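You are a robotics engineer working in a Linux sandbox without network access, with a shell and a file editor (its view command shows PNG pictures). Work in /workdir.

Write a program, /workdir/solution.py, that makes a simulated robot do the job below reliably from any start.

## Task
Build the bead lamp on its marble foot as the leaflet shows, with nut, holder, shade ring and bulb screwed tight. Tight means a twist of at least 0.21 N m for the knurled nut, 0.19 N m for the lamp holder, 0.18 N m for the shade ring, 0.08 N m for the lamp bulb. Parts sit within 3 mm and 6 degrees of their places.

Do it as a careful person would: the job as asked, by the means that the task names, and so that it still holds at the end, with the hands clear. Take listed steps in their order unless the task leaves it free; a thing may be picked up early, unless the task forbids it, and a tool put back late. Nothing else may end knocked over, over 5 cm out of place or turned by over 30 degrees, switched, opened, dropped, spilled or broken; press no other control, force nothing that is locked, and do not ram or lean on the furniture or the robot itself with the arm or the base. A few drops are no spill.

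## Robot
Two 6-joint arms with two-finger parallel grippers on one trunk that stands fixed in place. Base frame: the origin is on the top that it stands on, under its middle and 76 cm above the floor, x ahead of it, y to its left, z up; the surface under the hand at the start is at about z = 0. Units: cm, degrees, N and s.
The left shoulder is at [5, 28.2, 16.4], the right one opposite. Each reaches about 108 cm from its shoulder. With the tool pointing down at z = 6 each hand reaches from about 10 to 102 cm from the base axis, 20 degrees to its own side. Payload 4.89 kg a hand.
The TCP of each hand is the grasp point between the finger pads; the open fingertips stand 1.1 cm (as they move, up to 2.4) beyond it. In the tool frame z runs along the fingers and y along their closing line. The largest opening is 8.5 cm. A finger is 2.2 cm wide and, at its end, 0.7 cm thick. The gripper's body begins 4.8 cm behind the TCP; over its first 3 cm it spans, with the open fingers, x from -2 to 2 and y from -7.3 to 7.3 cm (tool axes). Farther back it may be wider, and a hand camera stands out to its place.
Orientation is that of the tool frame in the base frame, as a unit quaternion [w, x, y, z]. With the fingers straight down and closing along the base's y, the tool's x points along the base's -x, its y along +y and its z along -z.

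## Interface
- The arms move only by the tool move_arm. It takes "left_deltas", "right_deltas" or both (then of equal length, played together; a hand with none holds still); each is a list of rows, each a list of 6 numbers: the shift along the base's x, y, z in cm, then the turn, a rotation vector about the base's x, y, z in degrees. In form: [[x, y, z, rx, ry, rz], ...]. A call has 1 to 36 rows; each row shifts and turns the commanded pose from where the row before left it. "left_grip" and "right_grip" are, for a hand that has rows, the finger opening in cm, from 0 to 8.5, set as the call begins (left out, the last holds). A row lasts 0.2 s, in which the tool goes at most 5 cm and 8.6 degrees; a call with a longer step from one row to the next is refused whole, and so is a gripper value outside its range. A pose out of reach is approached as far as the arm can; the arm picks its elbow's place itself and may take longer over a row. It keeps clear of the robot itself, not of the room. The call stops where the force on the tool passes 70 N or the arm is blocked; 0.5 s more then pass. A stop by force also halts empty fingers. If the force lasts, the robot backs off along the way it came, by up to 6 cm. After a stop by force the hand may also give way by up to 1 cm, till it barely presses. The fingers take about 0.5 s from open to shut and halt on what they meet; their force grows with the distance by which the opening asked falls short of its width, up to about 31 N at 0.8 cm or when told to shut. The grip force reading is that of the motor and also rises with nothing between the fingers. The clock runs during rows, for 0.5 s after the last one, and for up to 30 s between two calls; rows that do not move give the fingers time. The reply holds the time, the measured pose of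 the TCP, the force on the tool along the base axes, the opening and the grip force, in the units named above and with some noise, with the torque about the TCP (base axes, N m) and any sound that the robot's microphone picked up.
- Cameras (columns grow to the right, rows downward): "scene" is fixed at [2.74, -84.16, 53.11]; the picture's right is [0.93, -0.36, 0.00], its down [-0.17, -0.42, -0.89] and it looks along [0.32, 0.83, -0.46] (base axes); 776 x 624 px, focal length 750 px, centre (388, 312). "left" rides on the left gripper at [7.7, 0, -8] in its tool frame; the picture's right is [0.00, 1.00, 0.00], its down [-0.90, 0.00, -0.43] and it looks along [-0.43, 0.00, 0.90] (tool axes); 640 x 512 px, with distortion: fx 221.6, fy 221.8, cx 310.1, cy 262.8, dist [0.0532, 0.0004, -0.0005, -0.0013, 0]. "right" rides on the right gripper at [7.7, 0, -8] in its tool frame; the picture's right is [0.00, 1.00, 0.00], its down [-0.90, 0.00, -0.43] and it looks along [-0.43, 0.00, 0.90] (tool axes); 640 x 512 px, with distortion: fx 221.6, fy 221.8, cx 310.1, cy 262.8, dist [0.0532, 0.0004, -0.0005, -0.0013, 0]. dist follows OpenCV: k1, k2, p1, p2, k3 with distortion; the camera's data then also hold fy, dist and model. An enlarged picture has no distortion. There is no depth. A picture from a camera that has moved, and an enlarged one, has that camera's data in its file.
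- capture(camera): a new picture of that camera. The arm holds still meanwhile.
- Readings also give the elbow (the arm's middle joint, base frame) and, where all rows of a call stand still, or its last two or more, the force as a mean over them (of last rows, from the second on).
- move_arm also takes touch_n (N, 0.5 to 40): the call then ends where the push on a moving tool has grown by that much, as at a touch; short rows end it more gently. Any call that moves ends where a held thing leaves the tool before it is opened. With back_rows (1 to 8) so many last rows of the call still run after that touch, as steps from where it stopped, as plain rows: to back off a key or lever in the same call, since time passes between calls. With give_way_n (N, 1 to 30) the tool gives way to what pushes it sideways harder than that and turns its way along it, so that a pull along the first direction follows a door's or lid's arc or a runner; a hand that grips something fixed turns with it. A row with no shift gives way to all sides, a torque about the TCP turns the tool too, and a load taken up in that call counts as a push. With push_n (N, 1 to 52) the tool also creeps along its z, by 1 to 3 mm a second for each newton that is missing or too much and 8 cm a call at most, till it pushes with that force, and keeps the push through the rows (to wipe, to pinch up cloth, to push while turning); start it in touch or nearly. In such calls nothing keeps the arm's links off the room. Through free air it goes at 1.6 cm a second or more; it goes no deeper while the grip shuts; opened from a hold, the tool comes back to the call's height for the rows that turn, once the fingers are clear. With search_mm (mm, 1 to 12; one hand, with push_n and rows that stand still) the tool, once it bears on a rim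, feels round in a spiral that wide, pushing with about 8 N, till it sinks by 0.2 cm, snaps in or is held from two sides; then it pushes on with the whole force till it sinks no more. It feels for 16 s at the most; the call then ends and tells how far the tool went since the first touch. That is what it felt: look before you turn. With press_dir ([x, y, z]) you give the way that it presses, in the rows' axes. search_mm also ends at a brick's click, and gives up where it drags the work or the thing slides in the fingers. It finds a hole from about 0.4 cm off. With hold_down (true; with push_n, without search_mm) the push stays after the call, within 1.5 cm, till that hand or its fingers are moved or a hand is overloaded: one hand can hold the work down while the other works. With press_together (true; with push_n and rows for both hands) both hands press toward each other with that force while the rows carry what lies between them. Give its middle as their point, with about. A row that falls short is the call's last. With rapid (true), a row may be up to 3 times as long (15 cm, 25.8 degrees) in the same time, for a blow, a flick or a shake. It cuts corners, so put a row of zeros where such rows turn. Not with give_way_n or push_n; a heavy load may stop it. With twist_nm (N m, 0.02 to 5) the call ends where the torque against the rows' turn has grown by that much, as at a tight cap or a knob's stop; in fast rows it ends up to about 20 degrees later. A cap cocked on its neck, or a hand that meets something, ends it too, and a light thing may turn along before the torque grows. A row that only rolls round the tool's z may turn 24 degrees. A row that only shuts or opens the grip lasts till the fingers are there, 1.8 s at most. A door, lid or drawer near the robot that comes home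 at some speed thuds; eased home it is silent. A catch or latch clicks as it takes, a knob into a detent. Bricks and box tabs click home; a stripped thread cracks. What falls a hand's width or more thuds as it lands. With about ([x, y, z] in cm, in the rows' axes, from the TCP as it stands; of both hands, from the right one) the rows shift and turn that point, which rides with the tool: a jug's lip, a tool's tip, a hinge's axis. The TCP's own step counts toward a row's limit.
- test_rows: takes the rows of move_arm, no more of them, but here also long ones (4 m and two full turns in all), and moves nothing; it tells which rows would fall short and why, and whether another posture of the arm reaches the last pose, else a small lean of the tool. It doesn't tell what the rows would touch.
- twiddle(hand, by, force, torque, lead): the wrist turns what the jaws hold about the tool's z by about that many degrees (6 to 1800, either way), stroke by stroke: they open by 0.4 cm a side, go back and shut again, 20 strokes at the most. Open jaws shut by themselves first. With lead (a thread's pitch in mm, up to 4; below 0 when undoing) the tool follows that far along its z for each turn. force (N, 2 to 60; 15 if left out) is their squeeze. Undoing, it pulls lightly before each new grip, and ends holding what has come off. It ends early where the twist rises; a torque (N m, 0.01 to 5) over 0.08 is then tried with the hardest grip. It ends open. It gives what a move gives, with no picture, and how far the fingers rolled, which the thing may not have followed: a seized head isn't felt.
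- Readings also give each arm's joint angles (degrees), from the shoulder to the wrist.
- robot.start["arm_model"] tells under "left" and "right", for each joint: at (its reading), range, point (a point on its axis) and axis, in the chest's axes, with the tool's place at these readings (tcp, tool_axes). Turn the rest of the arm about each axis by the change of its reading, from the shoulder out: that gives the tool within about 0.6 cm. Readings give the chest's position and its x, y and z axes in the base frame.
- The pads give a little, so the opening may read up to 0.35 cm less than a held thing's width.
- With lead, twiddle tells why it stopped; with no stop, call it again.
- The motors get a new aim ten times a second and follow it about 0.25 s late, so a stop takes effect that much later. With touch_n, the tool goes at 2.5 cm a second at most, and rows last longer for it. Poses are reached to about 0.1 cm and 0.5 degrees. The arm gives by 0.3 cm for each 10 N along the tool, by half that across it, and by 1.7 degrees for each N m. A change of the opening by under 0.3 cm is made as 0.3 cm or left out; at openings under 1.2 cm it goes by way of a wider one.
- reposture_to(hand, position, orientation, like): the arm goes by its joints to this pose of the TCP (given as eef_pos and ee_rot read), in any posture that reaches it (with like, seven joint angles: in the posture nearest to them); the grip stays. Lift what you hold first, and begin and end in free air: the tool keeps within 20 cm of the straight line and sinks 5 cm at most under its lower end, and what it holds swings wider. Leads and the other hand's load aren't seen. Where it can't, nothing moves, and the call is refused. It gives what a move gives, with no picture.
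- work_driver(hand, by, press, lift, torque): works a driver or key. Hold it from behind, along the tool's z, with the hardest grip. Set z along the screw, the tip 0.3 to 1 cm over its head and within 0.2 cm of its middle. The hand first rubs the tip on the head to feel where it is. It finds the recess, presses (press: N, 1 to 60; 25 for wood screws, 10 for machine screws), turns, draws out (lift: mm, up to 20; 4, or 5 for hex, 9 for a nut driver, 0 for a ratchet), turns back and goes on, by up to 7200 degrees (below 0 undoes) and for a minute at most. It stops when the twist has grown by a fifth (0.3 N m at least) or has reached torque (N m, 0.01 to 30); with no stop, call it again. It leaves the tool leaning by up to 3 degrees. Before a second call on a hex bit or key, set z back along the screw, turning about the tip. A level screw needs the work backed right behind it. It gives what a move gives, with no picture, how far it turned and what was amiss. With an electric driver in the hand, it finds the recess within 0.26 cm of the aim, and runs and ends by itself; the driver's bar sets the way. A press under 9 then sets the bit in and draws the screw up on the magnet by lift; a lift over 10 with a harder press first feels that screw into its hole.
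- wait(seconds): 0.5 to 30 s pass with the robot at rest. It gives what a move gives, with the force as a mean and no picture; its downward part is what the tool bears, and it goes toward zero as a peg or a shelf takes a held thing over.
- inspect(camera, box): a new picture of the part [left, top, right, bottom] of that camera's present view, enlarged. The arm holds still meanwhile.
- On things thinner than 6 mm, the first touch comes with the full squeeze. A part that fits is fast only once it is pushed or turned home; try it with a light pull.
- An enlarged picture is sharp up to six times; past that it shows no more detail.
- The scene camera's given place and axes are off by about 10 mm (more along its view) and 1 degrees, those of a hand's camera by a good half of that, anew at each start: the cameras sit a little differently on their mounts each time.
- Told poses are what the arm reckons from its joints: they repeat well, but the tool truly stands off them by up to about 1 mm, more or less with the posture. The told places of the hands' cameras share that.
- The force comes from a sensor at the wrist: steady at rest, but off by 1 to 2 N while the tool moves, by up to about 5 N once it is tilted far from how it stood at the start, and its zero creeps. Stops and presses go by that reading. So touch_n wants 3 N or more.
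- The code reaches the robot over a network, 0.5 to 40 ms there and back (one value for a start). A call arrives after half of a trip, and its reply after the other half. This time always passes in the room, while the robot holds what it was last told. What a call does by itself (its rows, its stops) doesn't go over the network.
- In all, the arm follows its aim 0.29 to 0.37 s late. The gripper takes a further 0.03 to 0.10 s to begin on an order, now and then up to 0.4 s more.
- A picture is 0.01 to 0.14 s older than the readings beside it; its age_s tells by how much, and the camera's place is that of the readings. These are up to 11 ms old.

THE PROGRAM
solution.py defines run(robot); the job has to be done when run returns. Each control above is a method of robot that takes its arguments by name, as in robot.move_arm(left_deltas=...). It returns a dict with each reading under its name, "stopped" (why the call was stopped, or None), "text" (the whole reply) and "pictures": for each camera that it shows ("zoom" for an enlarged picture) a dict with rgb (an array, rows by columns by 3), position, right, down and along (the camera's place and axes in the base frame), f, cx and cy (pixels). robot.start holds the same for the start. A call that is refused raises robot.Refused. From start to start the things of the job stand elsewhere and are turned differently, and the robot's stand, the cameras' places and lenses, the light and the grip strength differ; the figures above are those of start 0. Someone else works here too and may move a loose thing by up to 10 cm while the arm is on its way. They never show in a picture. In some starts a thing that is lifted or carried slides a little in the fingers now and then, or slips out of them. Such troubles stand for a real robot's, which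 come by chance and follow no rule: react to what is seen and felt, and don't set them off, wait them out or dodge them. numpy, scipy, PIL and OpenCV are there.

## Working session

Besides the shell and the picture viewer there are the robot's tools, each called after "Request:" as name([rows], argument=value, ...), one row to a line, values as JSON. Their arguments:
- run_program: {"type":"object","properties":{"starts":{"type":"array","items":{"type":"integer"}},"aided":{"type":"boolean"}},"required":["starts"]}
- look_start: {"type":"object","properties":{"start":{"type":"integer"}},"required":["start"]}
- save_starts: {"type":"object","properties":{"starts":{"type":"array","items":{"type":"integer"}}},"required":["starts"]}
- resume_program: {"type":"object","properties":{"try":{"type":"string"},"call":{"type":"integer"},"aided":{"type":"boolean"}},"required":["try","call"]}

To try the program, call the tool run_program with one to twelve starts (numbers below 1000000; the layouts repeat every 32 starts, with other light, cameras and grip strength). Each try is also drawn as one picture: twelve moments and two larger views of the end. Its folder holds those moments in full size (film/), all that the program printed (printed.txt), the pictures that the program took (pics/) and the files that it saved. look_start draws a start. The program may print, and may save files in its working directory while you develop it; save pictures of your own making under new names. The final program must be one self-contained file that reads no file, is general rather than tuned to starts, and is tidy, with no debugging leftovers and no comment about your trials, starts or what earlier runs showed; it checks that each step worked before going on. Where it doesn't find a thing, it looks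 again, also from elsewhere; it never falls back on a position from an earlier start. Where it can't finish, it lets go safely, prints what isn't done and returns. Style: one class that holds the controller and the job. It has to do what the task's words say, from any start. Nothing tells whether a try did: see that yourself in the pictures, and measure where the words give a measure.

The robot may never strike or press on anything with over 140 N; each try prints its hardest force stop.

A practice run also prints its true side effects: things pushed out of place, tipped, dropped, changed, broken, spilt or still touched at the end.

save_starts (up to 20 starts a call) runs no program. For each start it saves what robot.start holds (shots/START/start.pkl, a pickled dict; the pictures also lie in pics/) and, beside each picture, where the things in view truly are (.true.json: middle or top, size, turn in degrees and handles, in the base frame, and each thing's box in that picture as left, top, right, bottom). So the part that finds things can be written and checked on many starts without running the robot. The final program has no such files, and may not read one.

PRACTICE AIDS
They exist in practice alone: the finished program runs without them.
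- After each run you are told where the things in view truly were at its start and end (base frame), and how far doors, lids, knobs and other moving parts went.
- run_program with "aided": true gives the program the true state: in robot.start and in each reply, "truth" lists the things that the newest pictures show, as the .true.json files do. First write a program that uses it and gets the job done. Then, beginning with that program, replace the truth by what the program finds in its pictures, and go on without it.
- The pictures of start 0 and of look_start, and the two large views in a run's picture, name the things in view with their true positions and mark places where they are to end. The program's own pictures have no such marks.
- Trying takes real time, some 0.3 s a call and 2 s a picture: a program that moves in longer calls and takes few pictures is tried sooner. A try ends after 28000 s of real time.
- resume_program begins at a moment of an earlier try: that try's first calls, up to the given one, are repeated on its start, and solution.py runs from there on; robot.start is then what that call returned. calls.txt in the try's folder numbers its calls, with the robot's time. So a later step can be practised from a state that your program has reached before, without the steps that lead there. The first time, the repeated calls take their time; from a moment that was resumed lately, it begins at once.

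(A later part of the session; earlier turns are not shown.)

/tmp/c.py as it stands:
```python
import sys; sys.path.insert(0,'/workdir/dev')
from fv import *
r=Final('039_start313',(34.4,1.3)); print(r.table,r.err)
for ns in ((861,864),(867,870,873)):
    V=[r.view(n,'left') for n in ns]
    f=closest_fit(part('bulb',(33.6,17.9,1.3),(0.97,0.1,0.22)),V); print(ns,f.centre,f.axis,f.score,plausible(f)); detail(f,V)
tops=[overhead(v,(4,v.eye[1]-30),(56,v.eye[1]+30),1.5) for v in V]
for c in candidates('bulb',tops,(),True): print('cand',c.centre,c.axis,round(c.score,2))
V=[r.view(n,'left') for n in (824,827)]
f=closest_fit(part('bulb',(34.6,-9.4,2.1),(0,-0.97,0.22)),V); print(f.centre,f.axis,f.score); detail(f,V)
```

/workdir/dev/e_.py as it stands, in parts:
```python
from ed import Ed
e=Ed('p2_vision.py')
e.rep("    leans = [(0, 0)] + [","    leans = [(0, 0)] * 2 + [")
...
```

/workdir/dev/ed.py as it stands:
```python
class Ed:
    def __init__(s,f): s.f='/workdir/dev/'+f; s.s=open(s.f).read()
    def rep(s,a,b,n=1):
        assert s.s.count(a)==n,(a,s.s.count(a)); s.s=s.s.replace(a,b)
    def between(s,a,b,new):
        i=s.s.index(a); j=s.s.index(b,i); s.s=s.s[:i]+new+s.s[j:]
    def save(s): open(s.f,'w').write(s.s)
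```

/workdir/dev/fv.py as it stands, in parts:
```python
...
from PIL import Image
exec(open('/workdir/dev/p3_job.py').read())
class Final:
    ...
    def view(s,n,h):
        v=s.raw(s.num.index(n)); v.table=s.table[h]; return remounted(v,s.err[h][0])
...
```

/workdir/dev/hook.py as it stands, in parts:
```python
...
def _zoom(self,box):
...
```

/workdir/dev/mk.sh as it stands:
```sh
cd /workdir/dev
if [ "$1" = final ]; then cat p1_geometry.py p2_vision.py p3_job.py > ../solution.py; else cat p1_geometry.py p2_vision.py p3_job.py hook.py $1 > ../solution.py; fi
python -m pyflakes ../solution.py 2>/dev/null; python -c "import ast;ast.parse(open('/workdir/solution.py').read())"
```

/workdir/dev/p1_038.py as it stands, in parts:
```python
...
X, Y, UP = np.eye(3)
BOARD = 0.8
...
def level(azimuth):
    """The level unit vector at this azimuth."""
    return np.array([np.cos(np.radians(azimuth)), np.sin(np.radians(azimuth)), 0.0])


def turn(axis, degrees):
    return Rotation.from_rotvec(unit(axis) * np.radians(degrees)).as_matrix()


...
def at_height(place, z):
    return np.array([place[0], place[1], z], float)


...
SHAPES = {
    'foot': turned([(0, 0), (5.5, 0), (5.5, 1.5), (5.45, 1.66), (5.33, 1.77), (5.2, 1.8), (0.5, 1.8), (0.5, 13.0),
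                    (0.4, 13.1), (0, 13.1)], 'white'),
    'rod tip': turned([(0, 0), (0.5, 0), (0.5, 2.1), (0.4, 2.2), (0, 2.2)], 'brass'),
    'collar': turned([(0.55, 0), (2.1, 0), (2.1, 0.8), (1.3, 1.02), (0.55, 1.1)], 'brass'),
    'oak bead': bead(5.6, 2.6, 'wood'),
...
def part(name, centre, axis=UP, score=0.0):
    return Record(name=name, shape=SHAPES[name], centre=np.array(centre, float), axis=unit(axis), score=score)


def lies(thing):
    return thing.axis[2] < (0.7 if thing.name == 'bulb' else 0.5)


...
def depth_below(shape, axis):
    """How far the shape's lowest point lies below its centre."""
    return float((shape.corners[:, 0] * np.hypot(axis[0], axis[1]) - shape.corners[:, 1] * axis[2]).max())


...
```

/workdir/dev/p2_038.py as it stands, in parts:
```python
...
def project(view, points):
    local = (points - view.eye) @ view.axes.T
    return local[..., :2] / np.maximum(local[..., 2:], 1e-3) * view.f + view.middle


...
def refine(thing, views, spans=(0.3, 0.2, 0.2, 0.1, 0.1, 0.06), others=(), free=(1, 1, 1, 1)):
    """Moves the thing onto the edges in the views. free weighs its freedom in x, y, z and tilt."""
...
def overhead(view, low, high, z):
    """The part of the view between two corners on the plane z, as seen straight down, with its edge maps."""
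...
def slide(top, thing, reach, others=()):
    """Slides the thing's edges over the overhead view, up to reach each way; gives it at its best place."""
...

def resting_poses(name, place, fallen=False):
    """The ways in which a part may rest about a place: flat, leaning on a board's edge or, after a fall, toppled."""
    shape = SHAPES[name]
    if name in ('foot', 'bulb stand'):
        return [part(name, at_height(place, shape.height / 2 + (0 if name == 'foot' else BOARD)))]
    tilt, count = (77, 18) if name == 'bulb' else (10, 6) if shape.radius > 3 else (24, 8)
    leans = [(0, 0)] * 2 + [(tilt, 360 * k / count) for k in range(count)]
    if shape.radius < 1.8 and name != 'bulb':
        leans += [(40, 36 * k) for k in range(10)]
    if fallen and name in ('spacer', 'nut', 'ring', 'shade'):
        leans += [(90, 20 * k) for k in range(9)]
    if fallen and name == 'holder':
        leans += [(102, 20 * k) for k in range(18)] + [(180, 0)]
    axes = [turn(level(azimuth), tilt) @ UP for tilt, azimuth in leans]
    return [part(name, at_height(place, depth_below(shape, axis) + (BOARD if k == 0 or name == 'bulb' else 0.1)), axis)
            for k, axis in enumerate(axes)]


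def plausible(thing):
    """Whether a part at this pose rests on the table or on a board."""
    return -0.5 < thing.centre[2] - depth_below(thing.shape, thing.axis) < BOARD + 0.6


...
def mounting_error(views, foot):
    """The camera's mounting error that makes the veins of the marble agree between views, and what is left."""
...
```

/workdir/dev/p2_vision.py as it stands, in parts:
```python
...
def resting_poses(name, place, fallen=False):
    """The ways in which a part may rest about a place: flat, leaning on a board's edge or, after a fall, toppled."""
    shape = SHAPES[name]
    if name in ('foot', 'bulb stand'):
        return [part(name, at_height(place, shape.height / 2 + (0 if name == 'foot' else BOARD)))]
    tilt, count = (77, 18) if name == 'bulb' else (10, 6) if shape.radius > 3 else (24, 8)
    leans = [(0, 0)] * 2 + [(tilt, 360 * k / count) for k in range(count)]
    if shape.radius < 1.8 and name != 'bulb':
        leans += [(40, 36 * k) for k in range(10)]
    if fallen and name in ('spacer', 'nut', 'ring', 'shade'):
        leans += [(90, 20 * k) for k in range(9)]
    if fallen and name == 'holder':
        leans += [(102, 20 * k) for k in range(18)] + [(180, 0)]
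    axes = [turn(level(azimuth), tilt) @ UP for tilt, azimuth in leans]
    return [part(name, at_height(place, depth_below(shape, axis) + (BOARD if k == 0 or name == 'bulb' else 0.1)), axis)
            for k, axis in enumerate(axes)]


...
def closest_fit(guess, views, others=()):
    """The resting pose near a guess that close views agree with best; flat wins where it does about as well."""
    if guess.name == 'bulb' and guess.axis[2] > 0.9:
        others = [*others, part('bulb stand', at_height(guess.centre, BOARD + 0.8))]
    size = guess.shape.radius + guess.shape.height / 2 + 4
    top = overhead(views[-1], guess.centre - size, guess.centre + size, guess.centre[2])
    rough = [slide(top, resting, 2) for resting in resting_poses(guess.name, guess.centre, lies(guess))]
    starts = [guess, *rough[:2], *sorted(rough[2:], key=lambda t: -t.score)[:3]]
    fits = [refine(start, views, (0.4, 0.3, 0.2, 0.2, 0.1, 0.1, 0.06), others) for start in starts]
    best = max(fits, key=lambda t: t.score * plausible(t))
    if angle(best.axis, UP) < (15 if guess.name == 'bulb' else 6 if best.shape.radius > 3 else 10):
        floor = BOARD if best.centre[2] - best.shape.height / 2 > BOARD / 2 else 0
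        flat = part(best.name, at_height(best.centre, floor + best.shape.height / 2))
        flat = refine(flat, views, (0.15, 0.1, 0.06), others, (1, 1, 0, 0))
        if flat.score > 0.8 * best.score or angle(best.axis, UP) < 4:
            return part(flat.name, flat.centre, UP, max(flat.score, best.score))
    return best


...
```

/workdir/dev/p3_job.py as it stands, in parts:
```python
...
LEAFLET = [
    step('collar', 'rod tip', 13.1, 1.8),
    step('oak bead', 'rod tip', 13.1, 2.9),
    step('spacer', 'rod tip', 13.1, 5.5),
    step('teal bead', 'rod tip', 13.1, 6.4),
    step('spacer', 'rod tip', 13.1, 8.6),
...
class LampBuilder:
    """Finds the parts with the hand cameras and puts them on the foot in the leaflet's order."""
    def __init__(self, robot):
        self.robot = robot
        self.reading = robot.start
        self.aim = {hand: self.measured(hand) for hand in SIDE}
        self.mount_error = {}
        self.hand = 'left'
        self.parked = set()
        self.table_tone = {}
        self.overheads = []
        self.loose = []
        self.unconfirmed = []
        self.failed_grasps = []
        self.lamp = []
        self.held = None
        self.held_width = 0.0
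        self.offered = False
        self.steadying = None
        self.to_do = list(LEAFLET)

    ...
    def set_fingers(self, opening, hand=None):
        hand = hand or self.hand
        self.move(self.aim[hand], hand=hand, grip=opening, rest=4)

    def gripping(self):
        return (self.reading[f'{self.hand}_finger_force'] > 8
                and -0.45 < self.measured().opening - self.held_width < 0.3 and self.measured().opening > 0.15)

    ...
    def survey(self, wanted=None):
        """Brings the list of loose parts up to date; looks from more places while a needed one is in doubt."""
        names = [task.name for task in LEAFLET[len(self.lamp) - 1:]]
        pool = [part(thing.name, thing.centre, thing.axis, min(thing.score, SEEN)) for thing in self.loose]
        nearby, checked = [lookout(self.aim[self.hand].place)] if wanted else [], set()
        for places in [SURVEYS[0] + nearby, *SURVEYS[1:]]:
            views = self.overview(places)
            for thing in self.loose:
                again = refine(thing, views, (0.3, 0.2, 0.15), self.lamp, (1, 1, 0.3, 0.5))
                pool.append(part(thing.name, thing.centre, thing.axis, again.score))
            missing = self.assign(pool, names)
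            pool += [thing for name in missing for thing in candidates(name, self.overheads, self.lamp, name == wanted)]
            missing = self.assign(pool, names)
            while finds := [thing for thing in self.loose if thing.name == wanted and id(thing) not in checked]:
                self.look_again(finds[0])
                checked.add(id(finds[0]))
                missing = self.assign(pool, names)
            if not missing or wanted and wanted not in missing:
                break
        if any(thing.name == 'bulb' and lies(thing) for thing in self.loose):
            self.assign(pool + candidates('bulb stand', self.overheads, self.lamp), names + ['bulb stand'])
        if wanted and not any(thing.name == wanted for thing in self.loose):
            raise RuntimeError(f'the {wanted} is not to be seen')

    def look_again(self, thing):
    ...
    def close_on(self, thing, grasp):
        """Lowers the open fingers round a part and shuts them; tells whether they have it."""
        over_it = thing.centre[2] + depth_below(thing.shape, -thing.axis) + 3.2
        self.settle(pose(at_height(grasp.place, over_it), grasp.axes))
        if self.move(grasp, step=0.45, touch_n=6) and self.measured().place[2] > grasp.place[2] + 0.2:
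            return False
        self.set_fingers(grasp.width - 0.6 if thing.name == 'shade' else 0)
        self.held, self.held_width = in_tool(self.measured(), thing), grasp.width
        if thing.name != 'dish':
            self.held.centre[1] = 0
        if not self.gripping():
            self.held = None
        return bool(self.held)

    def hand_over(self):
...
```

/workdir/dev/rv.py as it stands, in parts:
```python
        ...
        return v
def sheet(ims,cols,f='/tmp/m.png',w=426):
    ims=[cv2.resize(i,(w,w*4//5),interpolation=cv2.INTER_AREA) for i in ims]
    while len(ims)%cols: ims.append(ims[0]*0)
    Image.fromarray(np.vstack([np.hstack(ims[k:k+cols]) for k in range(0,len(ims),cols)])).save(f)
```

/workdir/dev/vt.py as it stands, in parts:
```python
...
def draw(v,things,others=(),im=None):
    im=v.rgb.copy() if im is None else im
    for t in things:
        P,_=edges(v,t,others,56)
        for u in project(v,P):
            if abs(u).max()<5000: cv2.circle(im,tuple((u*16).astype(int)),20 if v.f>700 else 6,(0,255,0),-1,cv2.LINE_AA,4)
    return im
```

```bash
cd /workdir; for s in 311 316; do echo == $s; awk 'NR>=108 && NR<=200 {printf "%s:%.1f%s ", $1, $2-p, substr($4,1,4)} {p=$2}' runs/039_start$s/calls.txt; echo; done; cat > /tmp/b.py <<'E'
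from PIL import Image, ImageDraw
import glob, os, json
def pics(s): return sorted(glob.glob(f'runs/039_start{s}/pics/*_zoom.png'),key=lambda f:int(os.path.basename(f).split('_')[0]))
sel=pics(311)[25:46]+pics(316)[25:46]
sheet=Image.new('RGB',(7*182,6*146))
for i,f in enumerate(sel):
    im=Image.open(f).convert('RGB').resize((182,146)); ImageDraw.Draw(im).text((3,3),os.path.basename(f)[:4],fill='red'); sheet.paste(im,(i%7*182,i//7*146))
sheet.save('/tmp/m2.png')
E
python /tmp/b.py; grep -a -l "stops so far" runs/03[0-7]*/printed.txt | while read f; do echo $f; grep -a -B1 -m1 "stops so far" $f | cut -c1-260; done
```

```text
== 311
108:0.6test 109:0.0test 110:1.9move 111:1.5move 112:2.7move 113:1.6move 114:2.1move 115:1.4move 116:0.1test 117:0.0test 118:3.9move 119:0.0insp 120:0.0test 121:2.4move 122:0.0insp 123:0.4test 124:3.1move 125:0.0insp 126:0.1test 127:1.9move 128:0.0insp 129:0.0test 130:2.7move 131:0.0insp 132:0.1test 133:2.7move 134:0.0insp 135:4.5test 136:3.1move 137:0.0insp 138:0.0test 139:2.3move 140:0.0insp 141:0.5test 142:0.0test 143:2.7move 144:0.1insp 145:0.0test 146:2.3move 147:0.0insp 148:0.5test 149:0.1test 150:1.9move 151:1.5move 152:2.7move 153:1.9move 154:1.7move 155:0.0test 156:4.3move 157:0.0insp 158:0.5insp 159:1.4move 160:1.3move 161:3.5move 162:4.3move 163:1.9move 164:1.9move 165:0.1test 166:1.9move 167:0.0insp 168:0.2test 169:1.9move 170:0.0insp 171:0.3test 172:0.1test 173:3.3move 174:0.0insp 175:0.0test 176:2.3move 177:0.0insp 178:0.6test 179:0.1test 180:1.9move 181:1.7move 182:1.7move 183:2.1move 184:1.7move 185:0.0test 186:4.3move 187:0.1insp 188:0.4insp 189:1.4move 190:1.3move 191:3.5move 192:4.5move 193:1.9move 194:1.9move 195:0.0test 196:1.9move 197:0.1insp 198:0.2test 199:1.9move 200:0.0insp 
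== 316
108:0.5test 109:0.1test 110:1.8move 111:1.4move 112:2.7move 113:1.1move 114:2.6move 115:1.2move 116:0.2test 117:0.0test 118:3.0move 119:0.1insp 120:0.0test 121:2.2move 122:0.1insp 123:0.4test 124:2.7move 125:0.0insp 126:0.0test 127:1.9move 128:0.0insp 129:0.0test 130:2.6move 131:0.0insp 132:0.1test 133:2.6move 134:0.0insp 135:4.6test 136:3.0move 137:0.1insp 138:0.0test 139:2.2move 140:0.0insp 141:1.9test 142:0.0test 143:2.7move 144:0.0insp 145:0.0test 146:2.2move 147:0.1insp 148:0.5test 149:0.1test 150:1.8move 151:1.4move 152:2.6move 153:1.9move 154:1.6move 155:0.0test 156:4.3move 157:0.0insp 158:0.5insp 159:1.4move 160:1.2move 161:2.6move 162:1.4move 163:1.5move 164:1.2move 165:1.0move 166:0.0insp 167:0.5insp 168:1.4move 169:1.2move 170:3.4move 171:2.0move 172:1.8move 173:1.5move 174:0.0test 175:1.8move 176:0.0insp 177:0.3test 178:1.8move 179:0.0insp 180:0.3test 181:0.1test 182:3.2move 183:0.0insp 184:0.1test 185:2.2move 186:0.0insp 187:0.6test 188:0.1test 189:1.8move 190:1.6move 191:1.6move 192:1.9move 193:1.6move 194:0.0test 195:4.2move 196:0.1insp 197:0.4insp 198:1.3move 199:1.2move 200:3.4move 
runs/037_start236/printed.txt
oak bead: done
[195|507]   act move_arm right [30.57, -1.51, 15.22] F [-0.9, -0.8, 2.2] Mz -0.03 o 3.32 stops so far: 1, the hardest at 70 N stopped in row 9 (right hand): the force on the tool passed its limit at 70 N (the readings are from after the stop); the commanded po
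```

View /tmp/m2.png

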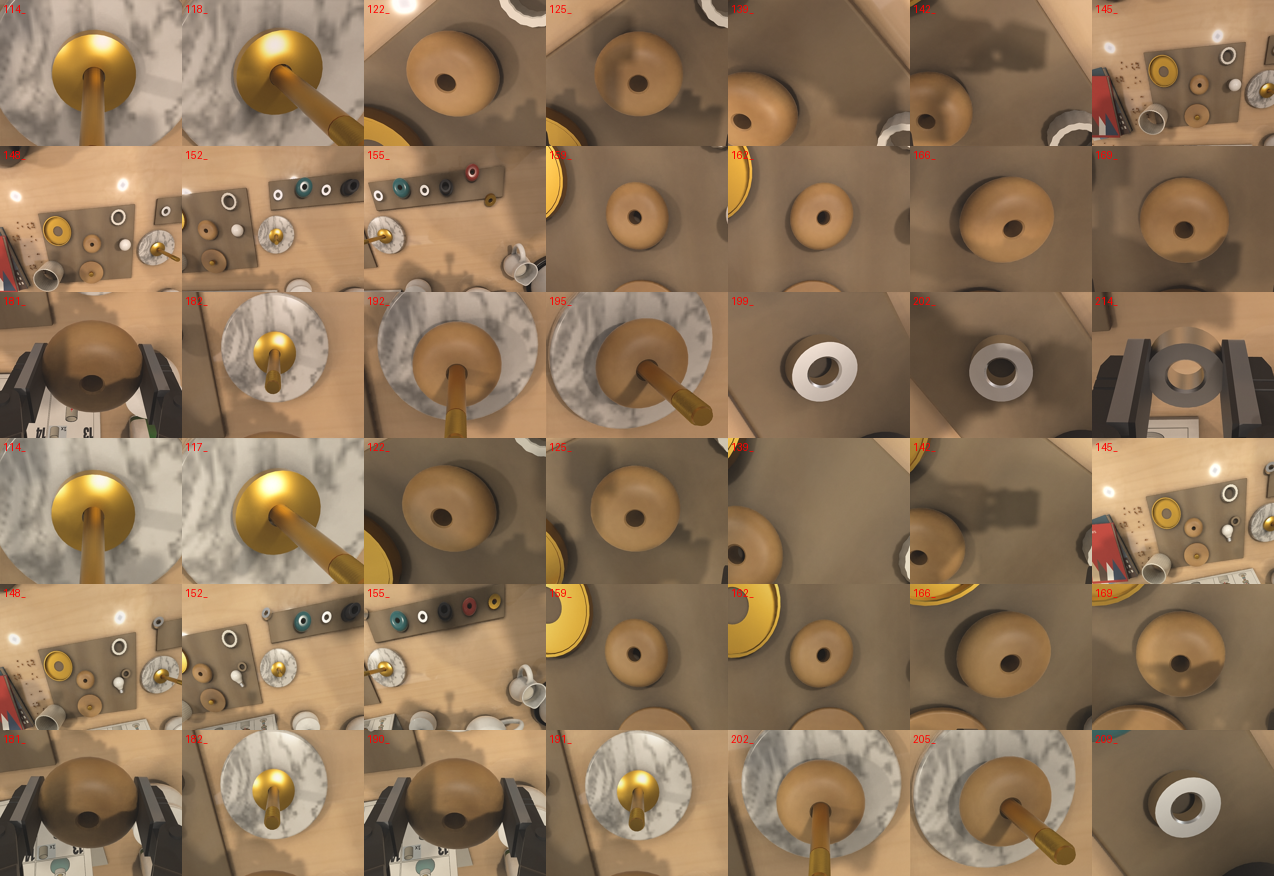

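```bash
cd /workdir/dev; cat > /tmp/e.py <<'E'
import sys; sys.path.insert(0,'/workdir/dev')
from ed import Ed
e=Ed('p2_vision.py')
e.rep('''    tilt, count = (77, 18) if name == 'bulb' else (10, 6) if shape.radius > 3 else (24, 8)
    leans = [(0, 0)] * 2 + [(tilt, 360 * k / count) for k in range(count)]
    if shape.radius < 1.8 and name != 'bulb':
        leans += [(40, 36 * k) for k in range(10)]
    if fallen and name in ('spacer', 'nut', 'ring', 'shade'):
        leans += [(90, 20 * k) for k in range(9)]
    if fallen and name == 'holder':
        leans += [(102, 20 * k) for k in range(18)] + [(180, 0)]
    axes = [turn(level(azimuth), tilt) @ UP for tilt, azimuth in leans]
    return [part(name, at_height(place, depth_below(shape, axis) + (BOARD if k == 0 or name == 'bulb' else 0.1)), axis)
            for k, axis in enumerate(axes)]
''','''    floors = (BOARD, 0.1)
    ways = list(product([0], [0], floors))
    if name == 'bulb':
        ways += product([77], range(0, 360, 20), floors)
    elif shape.radius > 3:
        ways += product([10], range(0, 360, 60), floors[1:])
    else:
        ways += product([24], range(0, 360, 45), floors[1:])
        if shape.radius < 1.8:
            ways += product([40], range(0, 360, 36), floors[1:])
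    if fallen and name in ('spacer', 'nut', 'ring', 'shade'):
        ways += product([90], range(0, 180, 20), floors)
    if fallen and name == 'holder':
        ways += [*product([102], range(0, 360, 20), floors), *product([180], [0], floors)]
    return [part(name, at_height(place, floor + depth_below(shape, axis)), axis) for tilt, azimuth, floor in ways
            for axis in [turn(level(azimuth), tilt) @ UP]]
''')
e.rep("*sorted(rough[2:], key=lambda t: -t.score)[:3]]","*sorted(rough[2:], key=lambda t: -t.score)[:6 if lies(guess) else 3]]")
e.save()
e=Ed('p3_job.py')
e.rep('''            raise RuntimeError(f'the {wanted} is not to be seen')
''','''            self.unconfirmed = []
            raise RuntimeError(f'the {wanted} is not to be seen')
''')
e.rep('''        """Lowers the open fingers round a part and shuts them; tells whether they have it."""
''','''        """Lowers the open fingers round a part and shuts them; tells whether they have it.

        Fingers reach farther as they shut, so they are only told to shut fully once they have met the part.
        """
''')
e.rep("self.set_fingers(grasp.width - 0.6 if thing.name == 'shade' else 0)","self.set_fingers(grasp.width - 0.6 if grasp.width > 3.3 else 0)")
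e.rep('''            self.held.centre[1] = 0
        if not self.gripping():
''','''            self.held.centre[1] = 0
        if grasp.width > 3.3 and thing.name != 'shade' and self.gripping():
            self.set_fingers(0)
        if not self.gripping():
''')
e.save()
E
python /tmp/e.py; python /tmp/c.py; cat > /tmp/d.py <<'E'
import sys; sys.path.insert(0,'/workdir/dev')
from fv import *
import fv, vt
r=Final('039_start313',(34.4,1.3))
V=[r.view(n,'left') for n in (861,864)]
old={}; exec(open('p1_038.py').read()+open('p2_038.py').read(),old)
for c,az in (((34.4,18.3,1.4),-10),((34.4,18.3,1.4),0),((33,17,1.6),-20),((34.4,17.3,2),50)):
    g=part('bulb',c,level(az)+0.2*UP)
    a=old['closest_fit'](g,V); b=closest_fit(g,V); print('old',a.centre,round(a.score,2),'new',b.centre,round(b.score,2))
E
python /tmp/d.py
```

```text
{'left': array([5.24, 5.07, 4.82], dtype=float32), 'right': array([5.23, 5.06, 4.8 ], dtype=float32)} {'left': (array([ 0.01,  0.  ,  0.01,  0.09, -0.19, -0.99]), 0.012219634304044602), 'right': (array([-0.01,  0.01,  0.  ,  0.22, -0.41,  0.6 ]), 0.014732466550987589)}
(861, 864) [33.58 17.83  1.17] [0.89 0.35 0.29] 0.6323641808893607 True
   outer 0.79 inner 0.64 like 0.71 [-0.09  0.14  0.03]
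   outer 0.81 inner 0.63 like 0.71 [-0.09  0.15 -0.15]
(867, 870, 873) [33.63 17.9   1.19] [0.91 0.34 0.25] 0.45844391232420656 True
   outer 0.71 inner 0.44 like 0.80 [-0.08  0.13  0.06]
   outer 0.68 inner 0.46 like 0.80 [-0.09  0.13  0.11]
   outer 0.77 inner 0.48 like 0.77 [-0.08  0.12  0.02]
cand [33.69 17.77  1.29] [0.87 0.46 0.18] 0.41
cand [49.5  50.46  1.43] [-0.66  0.71  0.24] 0.33
cand [36.33 -5.27  3.57] [0.02 0.13 0.99] 0.32
cand [37.18  4.83  2.12] [-0.8   0.56  0.23] 0.31
cand [31.28  4.94  3.6 ] [-0.05  0.02  1.  ] 0.25
cand [35.87 -6.96  1.38] [0.84 0.34 0.41] 0.24
[35.41 -9.65  2.  ] [-0.19 -0.96  0.21] 0.7649625355584754
   outer 0.89 inner 0.70 like 0.77 [-0.12  0.17 -0.03]
   outer 0.89 inner 0.83 like 0.79 [-0.12  0.16 -0.07]
old [33.58 17.83  1.18] 0.63 new [33.58 17.84  1.16] 0.64
old [33.58 17.83  1.18] 0.63 new [33.58 17.84  1.16] 0.64
old [33.58 17.83  1.17] 0.62 new [33.58 17.83  1.17] 0.63
old [33.58 17.83  1.17] 0.61 new [33.58 17.85  1.16] 0.63
```

```bash
cd /workdir/dev; cat > /tmp/d.py <<'E'
import sys; sys.path.insert(0,'/workdir/dev')
from fv import *
r=Final('039_start313',(34.4,1.3))
V=[r.view(n,'left') for n in (861,864)]
old={}; exec(open('p1_038.py').read()+open('p2_038.py').read(),old)
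c=least_squares(lambda p:np.concatenate([project(v,p)-(320,256) for v in V]),[34,18,1.5]).x; print('guess centre',c, 'cam right',V[1].axes[0])
az0=np.degrees(np.arctan2(V[1].axes[0][1],V[1].axes[0][0]))-90
for dz in (0,0.6):
  for el in (-12,-5,13,30,38):
    g=part('bulb',c+(0,0,dz),level(az0)*np.cos(np.radians(el))+np.sin(np.radians(el))*UP)
    a=old['closest_fit'](g,V); b=closest_fit(g,V); print(dz,el,'old',a.centre,round(a.score,2),'new',b.centre,round(b.score,2))
rng=np.random.default_rng(0); A=[];B=[]
for k in range(25):
    el=rng.uniform(-15,40); g=part('bulb',np.array([33.6,17.85,1.6])+rng.uniform(-1,1,3)*[1.5,1.5,.5],level(21+rng.uniform(-60,60))*np.cos(np.radians(el))+np.sin(np.radians(el))*UP)
    A.append(old['closest_fit'](g,V).score); B.append(closest_fit(g,V).score)
print(np.array(A)); print(np.array(B))
E
python /tmp/d.py
```

```text
guess centre [34.63 18.3   1.52] cam right [-0.35  0.94 -0.  ]
0 -12 old [33.58 17.83  1.17] 0.63 new [33.58 17.84  1.17] 0.64
0 -5 old [33.58 17.83  1.17] 0.63 new [33.58 17.84  1.17] 0.64
0 13 old [33.58 17.83  1.17] 0.63 new [33.58 17.84  1.17] 0.64
0 30 old [33.58 17.83  1.17] 0.63 new [33.58 17.84  1.17] 0.64
0 38 old [33.58 17.83  1.17] 0.63 new [33.58 17.84  1.17] 0.64
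0.6 -12 old [33.58 17.83  1.17] 0.63 new [33.58 17.83  1.17] 0.64
0.6 -5 old [33.58 17.83  1.17] 0.63 new [33.58 17.83  1.17] 0.64
0.6 13 old [33.58 17.83  1.17] 0.63 new [33.58 17.83  1.17] 0.64
0.6 30 old [33.58 17.83  1.17] 0.63 new [33.58 17.83  1.17] 0.64
0.6 38 old [33.58 17.83  1.17] 0.63 new [33.58 17.83  1.17] 0.64
[0.64 0.62 0.63 0.63 0.63 0.63 0.62 0.62 0.63 0.62 0.63 0.62 0.64 0.62 0.63 0.62 0.64 0.62 0.58 0.62 0.62 0.62 0.63 0.6  0.63]
[0.64 0.64 0.64 0.63 0.63 0.64 0.64 0.64 0.63 0.64 0.64 0.64 0.64 0.62 0.64 0.63 0.64 0.63 0.64 0.64 0.64 0.63 0.63 0.64 0.64]
```

```bash
cd /workdir/dev; cat > /tmp/d.py <<'E'
import sys; sys.path.insert(0,'/workdir/dev')
from fv import *
r=Final('039_start313',(34.4,1.3))
M=np.array([[0,1,0],[-.903,0,-.43],[-.43,0,.903]])
def withhand(n,o):
    raw=r.raw(r.num.index(n)); v=r.view(n,'left'); ax=raw.axes.T@M
    v.hand=Record(place=raw.eye-ax@(7.7,0,-8),axes=ax,opening=o); return v
V=[withhand(n,2.95) for n in (861,864)]
print([v.hand.place for v in V])
lamp=[part('foot',(34.4,1.3,6.55))]+[part(t.name,(34.4,1.3,t.seat+SHAPES[t.name].height/2)) for t in LEAFLET[:10]]
old={}; exec(open('p1_038.py').read()+open('p2_038.py').read(),old)
c=np.array([34.63,18.3,1.52])
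for el in (-12,0,13,30,38):
    g=part('bulb',c,level(20)*np.cos(np.radians(el))+np.sin(np.radians(el))*UP)
    a=old['closest_fit'](g,V,lamp); b=closest_fit(g,V,lamp); print(el,'old',a.centre,a.axis,round(a.score,2),plausible(a),'new',b.centre,round(b.score,2))
# calibration with other foot guesses
for f in ((34.4,1.3),(35.4,1.0),(33.5,2),(35,0.3)):
    e,m=mounting_error([r.raw(k) for k in range(3,9)],np.array([*f,0.])); print(f,e*[57,57,57,1,1,1],m)
ims=[draw(v,[a]) for v in V]+[draw(v,[g]) for v in V]
Image.fromarray(np.vstack([np.hstack(ims[:2]),np.hstack(ims[2:])])).resize((960,768)).save('/tmp/m.png')
E
python /tmp/d.py; cd ..; ls runs/039_start313/pics/*zoom.png | sed 's/.*\///;s/_.*//' | sort -n | grep -n "^8[2-7]" | tr '\n' ' '; awk '{if($4=="inspect")n++} n>=106 && n<=112 {printf "%s:%.1f%s%s ", $1, $2-p, substr($4,1,4), ($4=="inspect"?n:"")} {p=$2}' runs/039_start313/calls.txt
```

```text
[array([29.63, 25.99, 12.54]), array([32.7, 17.5, 10.5])]
-12 old [33.58 17.83  1.16] [0.89 0.35 0.29] 0.62 True new [33.57 17.85  1.16] 0.63
0 old [33.58 17.83  1.16] [0.89 0.35 0.29] 0.62 True new [33.57 17.85  1.16] 0.63
13 old [33.58 17.83  1.16] [0.89 0.35 0.29] 0.62 True new [33.57 17.85  1.16] 0.63
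30 old [33.58 17.83  1.16] [0.89 0.35 0.29] 0.62 True new [33.57 17.85  1.16] 0.63
38 old [33.58 17.83  1.16] [0.89 0.35 0.29] 0.62 True new [33.57 17.85  1.16] 0.63
(34.4, 1.3) [ 0.43  0.11  0.5   0.09 -0.19 -0.99] 0.012219634304044602
(35.4, 1.0) [ 0.47  0.1   0.51  0.09 -0.22 -0.99] 0.011412777959163067
(33.5, 2) [ 0.39  0.07  0.46  0.06 -0.18 -0.98] 0.011907962798067273
(35, 0.3) [ 0.45  0.1   0.49  0.09 -0.21 -0.99] 0.01180075794193769
105:824 106:827 107:838 108:841 109:861 110:864 111:867 112:870 113:873 114:876 775:0.0insp106 776:0.6test 777:0.0test 778:1.0move 779:1.4move 780:1.3move 781:1.6move 782:1.2move 783:0.0test 784:0.1test 785:2.2move 786:0.0insp107 787:0.0test 788:2.2move 789:0.0insp108 790:0.6test 791:0.0test 792:1.9move 793:1.3move 794:2.5move 795:1.7move 796:1.7move 797:0.0test 798:0.1test 799:7.8move 800:2.6move 801:3.0move 802:1.8move 803:2.5wait 804:1.8move 805:0.0test 806:0.0test 807:6.2move 808:0.0insp109 809:0.1test 810:2.2move 811:0.0insp110 812:0.6test 813:2.6move 814:0.0insp111 815:0.1test 816:1.8move 817:0.0insp112 818:0.0test 819:2.2move 
```

```bash
cd /workdir/dev; cat > /tmp/f.py <<'E'
import sys; sys.path.insert(0,'/workdir/dev')
from fv import *
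r=Final('039_start313',(34.4,1.3))
for k in range(22):
    v=r.raw(k); print(k,r.num[k],v.eye,v.axes[2],round(v.f))
M=np.array([[0,1,0],[-.903,0,-.43],[-.43,0,.903]])
def withhand(n,o):
    raw=r.raw(r.num.index(n)); v=r.view(n,'left'); ax=raw.axes.T@M
    v.hand=Record(place=raw.eye-ax@(7.7,0,-8),axes=ax,opening=o); return v
old={}; exec(open('p1_038.py').read()+open('p2_038.py').read(),old)
V=[withhand(n,2.95) for n in (861,864)]
rng=np.random.default_rng(1); A=[];B=[]
for k in range(40):
    el=rng.uniform(-20,45); ax=level(20+rng.uniform(-2,2))*np.cos(np.radians(el))+np.sin(np.radians(el))*UP
    g=part('bulb',(34.5+rng.uniform(-.15,.15),18.3+rng.uniform(-.15,.15),depth_below(SHAPES['bulb'],ax)+rng.uniform(-.1,.6)),ax)
    A.append(old['closest_fit'](g,V).score); B.append(closest_fit(g,V).score)
print(np.array(A)); print(np.array(B))
top=overhead(V[-1],g.centre-8.4,g.centre+8.4,g.centre[2])
for name,rp in (('old',old['resting_poses']),('new',resting_poses)):
    rough=[slide(top,t,2) for t in rp('bulb',g.centre,True)]
    for s in sorted(rough[2:],key=lambda t:-t.score)[:6]:
        f=refine(s,V,(0.4,0.3,0.2,0.2,0.1,0.1,0.06)); print(name,s.centre,s.axis,round(s.score,2),'->',f.centre,round(f.score,2))
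E
python /tmp/f.py
```

```text
0 7 [29.36 22.03 41.9 ] [ 0.43  0.   -0.9 ] 455
1 10 [29.37 -0.07 41.86] [ 0.43  0.   -0.9 ] 455
2 14 [ 29.32 -24.06  41.87] [ 0.43  0.   -0.9 ] 455
3 18 [34.7  -6.45 27.91] [-0.    0.43 -0.9 ] 832
4 21 [27.07  1.17 27.85] [ 0.43 -0.   -0.9 ] 831
5 25 [38.55  7.81 27.77] [-0.22 -0.38 -0.9 ] 827
6 28 [33.16  9.2  27.85] [ 0.43 -0.   -0.9 ] 762
7 32 [21.86  1.17 24.81] [ 0.71  0.   -0.7 ] 790
8 35 [27.15 -9.59 29.37] [ 0.43  0.31 -0.85] 933
9 44 [34.76  9.13 28.14] [-0.   -0.43 -0.9 ] 842
10 47 [26.95  1.28 28.13] [ 0.43  0.   -0.9 ] 839
11 51 [38.66 -5.46 28.08] [-0.22  0.37 -0.9 ] 837
12 54 [32.88 -6.76 28.1 ] [ 0.43  0.   -0.9 ] 768
13 58 [21.61  1.33 24.99] [ 0.71 -0.   -0.71] 800
14 61 [26.97 11.95 29.59] [ 0.43 -0.31 -0.85] 941
15 64 [29.21 22.04 42.1 ] [ 0.43 -0.   -0.9 ] 455
16 68 [29.22  0.02 42.11] [ 0.43 -0.   -0.9 ] 455
17 71 [ 29.28 -23.96  42.08] [ 0.43  0.   -0.9 ] 455
18 75 [ 29.28 -23.96  42.08] [ 0.43  0.   -0.9 ] 455
19 78 [29.24 -0.07 42.09] [ 0.43  0.   -0.9 ] 455
20 82 [29.23 21.97 42.09] [ 0.43  0.01 -0.9 ] 455
21 87 [44.56 -4.79 21.19] [ 0.21  0.37 -0.9 ] 1201
[0.63 0.27 0.24 0.62 0.62 0.63 0.63 0.63 0.64 0.62 0.63 0.24 0.63 0.63 0.63 0.63 0.22 0.63 0.63 0.62 0.62 0.25 0.62 0.62 0.63 0.63 0.24 0.24 0.63 0.63 0.62 0.63 0.24
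 0.62 0.63 0.24 0.26 0.24 0.62 0.63]
[0.64 0.64 0.64 0.64 0.64 0.63 0.64 0.64 0.63 0.64 0.64 0.64 0.63 0.64 0.64 0.64 0.63 0.63 0.63 0.64 0.63 0.63 0.63 0.62 0.64 0.64 0.64 0.64 0.63 0.63 0.64 0.63 0.64
 0.64 0.64 0.64 0.63 0.64 0.63 0.63]
old [34.73 18.91  2.12] [-0.63 -0.75  0.22] 0.45 -> [35.44 19.12  1.27] 0.15
old [33.29 17.83  2.12] [0.96 0.17 0.22] 0.44 -> [33.58 17.83  1.17] 0.62
old [34.01 19.39  2.12] [ 0.   -0.97  0.22] 0.43 -> [34.54 19.45  1.54] 0.2
old [33.05 17.59  2.12] [0.84 0.49 0.22] 0.43 -> [33.59 17.84  1.15] 0.62
old [34.49 19.15  2.12] [-0.33 -0.92  0.22] 0.42 -> [35.19 19.22  1.02] 0.22
old [35.1  18.19  2.12] [-0.96 -0.17  0.22] 0.42 -> [35.34 18.2   1.76] 0.21
new [33.49 17.94  1.42] [0.96 0.17 0.22] 0.51 -> [33.58 17.85  1.16] 0.63
new [33.37 17.69  1.42] [0.84 0.49 0.22] 0.48 -> [33.58 17.83  1.16] 0.62
new [35.12 19.07  1.42] [-0.63 -0.75  0.22] 0.46 -> [35.4  19.06  1.02] 0.16
new [34.73 18.91  2.12] [-0.63 -0.75  0.22] 0.45 -> [35.44 19.12  1.27] 0.15
new [33.29 17.83  2.12] [0.96 0.17 0.22] 0.44 -> [33.58 17.83  1.17] 0.62
new [35.5  17.94  1.42] [-0.96  0.17  0.22] 0.43 -> [35.79 18.06  1.15] 0.16
```

```bash
cd /workdir/dev; cat > short.py <<'E'
_init=LampBuilder.__init__
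def _init2(self,robot):
    _init(self,robot); self.to_do=self.to_do[:2]
LampBuilder.__init__=_init2
E
bash mk.sh short.py; sed -n '/def close_on/,/return bool/p' p3_job.py
```

```text
    def close_on(self, thing, grasp):
        """Lowers the open fingers round a part and shuts them; tells whether they have it.

        Fingers reach farther as they shut, so they are only told to shut fully once they have met the part.
        """
        over_it = thing.centre[2] + depth_below(thing.shape, -thing.axis) + 3.2
        self.settle(pose(at_height(grasp.place, over_it), grasp.axes))
        if self.move(grasp, step=0.45, touch_n=6) and self.measured().place[2] > grasp.place[2] + 0.2:
            return False
        self.set_fingers(grasp.width - 0.6 if grasp.width > 3.3 else 0)
        self.held, self.held_width = in_tool(self.measured(), thing), grasp.width
        if thing.name != 'dish':
            self.held.centre[1] = 0
        if grasp.width > 3.3 and thing.name != 'shade' and self.gripping():
            self.set_fingers(0)
        if not self.gripping():
            self.held = None
        return bool(self.held)
```

Request:
run_program(starts=[311,316], aided=true)

```text
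start 311: the program ran to its end; ended at 195 s after 138 calls; force stops 0; side effects: none; picture: runs/040_start311/film.png
truly, at the start (base frame, cm): lamp collar middle [43.4, -8.3, 1.4], turned -46.0 degrees; oak bead middle [27.2, -19.5, 2.1], turned -45.0 degrees; lamp spacer middle [22.6, 13.6, 1.3], turned -85.0 degrees; teal bead middle [22.2, 7.6, 1.9], turned -3.0 degrees; lamp spacer middle [23.8, 0.9, 1.3], turned -85.0 degrees; red bead middle [19.0, 26.0, 1.7], turned 74.0 degrees; shade dish middle [29.3, -30.0, 1.4], turned -85.0 degrees; opal shade middle [42.5, -33.1, 4.5], turned -15.0 degrees; shade lid middle [42.5, -19.7, 2.2], turned -53.0 degrees; knurled nut middle [24.8, 31.3, 1.1], turned 168.0 degrees; lamp holder middle [22.1, 19.4, 2.4], turned -85.0 degrees; shade ring middle [25.4, -12.3, 1.6], turned -85.0 degrees; lamp bulb middle [32.5, -10.1, 3.6], turned -85.0 degrees; teapot lid middle [57.6, 29.7, 12.9], turned 115.0 degrees; lid middle [67.4, 11.2, 10.7], turned 95.0 degrees; teapot middle [57.7, 29.3, 5.9], turned 115.0 degrees
truly, at the end (base frame, cm): lamp collar middle [34.2, 0.6, 2.4], turned -32.0 degrees; oak bead middle [34.2, 0.6, 4.2], turned -15.0 degrees; lamp spacer middle [22.6, 13.6, 1.3], turned -85.0 degrees; teal bead middle [22.2, 7.6, 1.9], turned -3.0 degrees; lamp spacer middle [23.8, 0.9, 1.3], turned -85.0 degrees; red bead middle [19.0, 26.0, 1.7], turned 74.0 degrees; shade dish middle [29.3, -30.0, 1.4], turned -85.0 degrees; opal shade middle [42.5, -33.1, 4.5], turned -15.0 degrees; shade lid middle [42.5, -19.7, 2.2], turned -53.0 degrees; knurled nut middle [24.8, 31.3, 1.1], turned 168.0 degrees; lamp holder middle [22.1, 19.4, 2.4], turned -85.0 degrees; shade ring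 middle [25.4, -12.3, 1.6], turned -85.0 degrees; lamp bulb middle [32.5, -10.1, 3.6], turned -85.0 degrees
truly, parts that move: kettle lid turns from 0 (shut) to 82 (open) degrees: -0 at the start, -0 to -0 on the way, -0 at the end
 2.1 ] t0.0 s0.68>, <[ 27.14 -19.51   2.92] yaw-30 lean0>] -> True right o5.35 <oak bead [0.   0.   0.78] t0.0 s0.68>
[171|286] sight_load [False] -> <oak bead [0.11 0.02 0.63] t3.6 s0.64>  TRUE d[-0.07 -0.03  0.05] t5
[171|287] spot [<collar [34.27  0.65  2.35] t0.0 s0.00>] -> <collar [34.25  0.63  2.35] t0.0 s0.71> 
[171|287] sight_guide [oak bead] -> True [34.21  0.58] TRUE d[ 0.01 -0.02 -0.05] t0
[179|302]   act move_arm right [34.31, 0.61, 12.71] F [-1.8, -0.5, 0.7] Mz 0.04 o 5.35 stopped in row 7 (right hand): touch; the commanded pose now lies on the row's line, as far along as the tool got
[179|302] slip_on [oak bead] -> True 10.78
[185|310] spot [<oak bead [34.21  0.58  4.2 ] t0.0 s0.00>] -> <oak bead [34.22  0.56  4.2 ] t0.0 s0.70> 
[187|313] spot [<oak bead [34.21  0.58  4.2 ] t0.0 s0.00>] -> <oak bead [34.24  0.58  4.2 ] t0.0 s0.74> 
[187|313] in_place [oak bead] -> True <oak bead [34.24  0.57  4.22] t0.6 s0.73> TRUE d[ 0.04 -0.03  0.02] t0
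oak bead: done
cpu 32.700308945

start 316: the program ran to its end; ended at 193 s after 139 calls; force stops 0; side effects: none; picture: runs/040_start316/film.png
truly, at the start (base frame, cm): lamp collar middle [43.8, -7.4, 1.4], turned -80.0 degrees; oak bead middle [29.2, -19.2, 2.1], turned -80.0 degrees; lamp spacer middle [20.8, 13.9, 1.3], turned -80.0 degrees; teal bead middle [21.9, 7.7, 1.9], turned -80.0 degrees; lamp spacer middle [20.0, -1.5, 1.0], turned 112.0 degrees; red bead middle [18.8, 25.7, 1.7], turned -80.0 degrees; shade dish middle [30.9, -29.1, 1.4], turned -80.0 degrees; opal shade middle [47.2, -32.3, 4.2], turned 97.0 degrees; shade lid middle [43.3, -19.6, 2.2], turned -96.0 degrees; knurled nut middle [17.8, 31.8, 1.3], turned -80.0 degrees; lamp holder middle [19.9, 19.6, 2.4], turned -80.0 degrees; shade ring middle [25.6, -11.7, 1.6], turned -80.0 degrees; lamp bulb middle [36.2, -10.4, 2.1], turned 25.0 degrees; teapot lid middle [54.4, 32.6, 12.9], turned 120.0 degrees; lid middle [65.7, 14.9, 10.7], turned 100.0 degrees; sugar bowl lid middle [51.1, 11.4, 7.6], turned 100.0 degrees
truly, at the end (base frame, cm): lamp collar middle [33.5, 1.8, 2.4], turned -73.0 degrees; oak bead middle [33.4, 1.8, 4.2], turned -38.0 degrees; lamp spacer middle [20.8, 13.9, 1.3], turned -80.0 degrees; teal bead middle [21.9, 7.7, 1.9], turned -80.0 degrees; lamp spacer middle [20.0, -1.5, 1.0], turned 112.0 degrees; red bead middle [18.8, 25.7, 1.7], turned -80.0 degrees; shade dish middle [30.9, -29.1, 1.4], turned -80.0 degrees; opal shade middle [47.2, -32.3, 4.2], turned 97.0 degrees; shade lid middle [43.3, -19.6, 2.2], turned -96.0 degrees; knurled nut middle [17.8, 31.8, 1.3], turned -80.0 degrees; lamp holder middle [19.9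, 19.6, 2.4], turned -80.0 degrees; shade ring middle [25.6, -11.7, 1.6], turned -80.0 degrees; lamp bulb middle [36.1, -10.2, 2.1], turned 57.0 degrees
truly, parts that move: kettle lid turns from 0 (shut) to 82 (open) degrees: -0 at the start, -0 to -0 on the way, -0 at the end
1 ] t0.0 s0.66>, <[ 29.17 -19.15   2.92] yaw-30 lean0>] -> True right o5.48 <oak bead [0.04 0.   0.86] t0.2 s0.66>
[169|281] sight_load [False] -> <oak bead [ 0.09 -0.1   0.86] t0.2 s0.65>  TRUE d[-0.12 -0.04  0.03] t1
[169|283] spot [<collar [33.42  1.9   2.35] t0.0 s0.00>] -> <collar [33.4   1.89  2.35] t0.0 s0.71> 
[169|283] sight_guide [oak bead] -> True [33.3   1.83] TRUE d[-0.2   0.03 -0.05] t0
[178|295]   act move_arm right [33.45, 1.93, 12.87] F [-1.1, -0.5, 0.1] Mz 0.02 o 5.48 stopped in row 7 (right hand): touch; the commanded pose now lies on the row's line, as far along as the tool got
[178|295] slip_on [oak bead] -> True 10.71
[183|301] spot [<oak bead [33.3   1.83  4.2 ] t0.0 s0.00>] -> <oak bead [33.35  1.85  4.2 ] t0.0 s0.67> 
[185|304] spot [<oak bead [33.3   1.83  4.2 ] t0.0 s0.00>] -> <oak bead [33.32  1.84  4.2 ] t0.0 s0.71> 
[185|304] in_place [oak bead] -> True <oak bead [33.33  1.85  4.21] t0.8 s0.70> TRUE d[-0.07  0.05  0.01] t0
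oak bead: done
cpu 33.207536071
```

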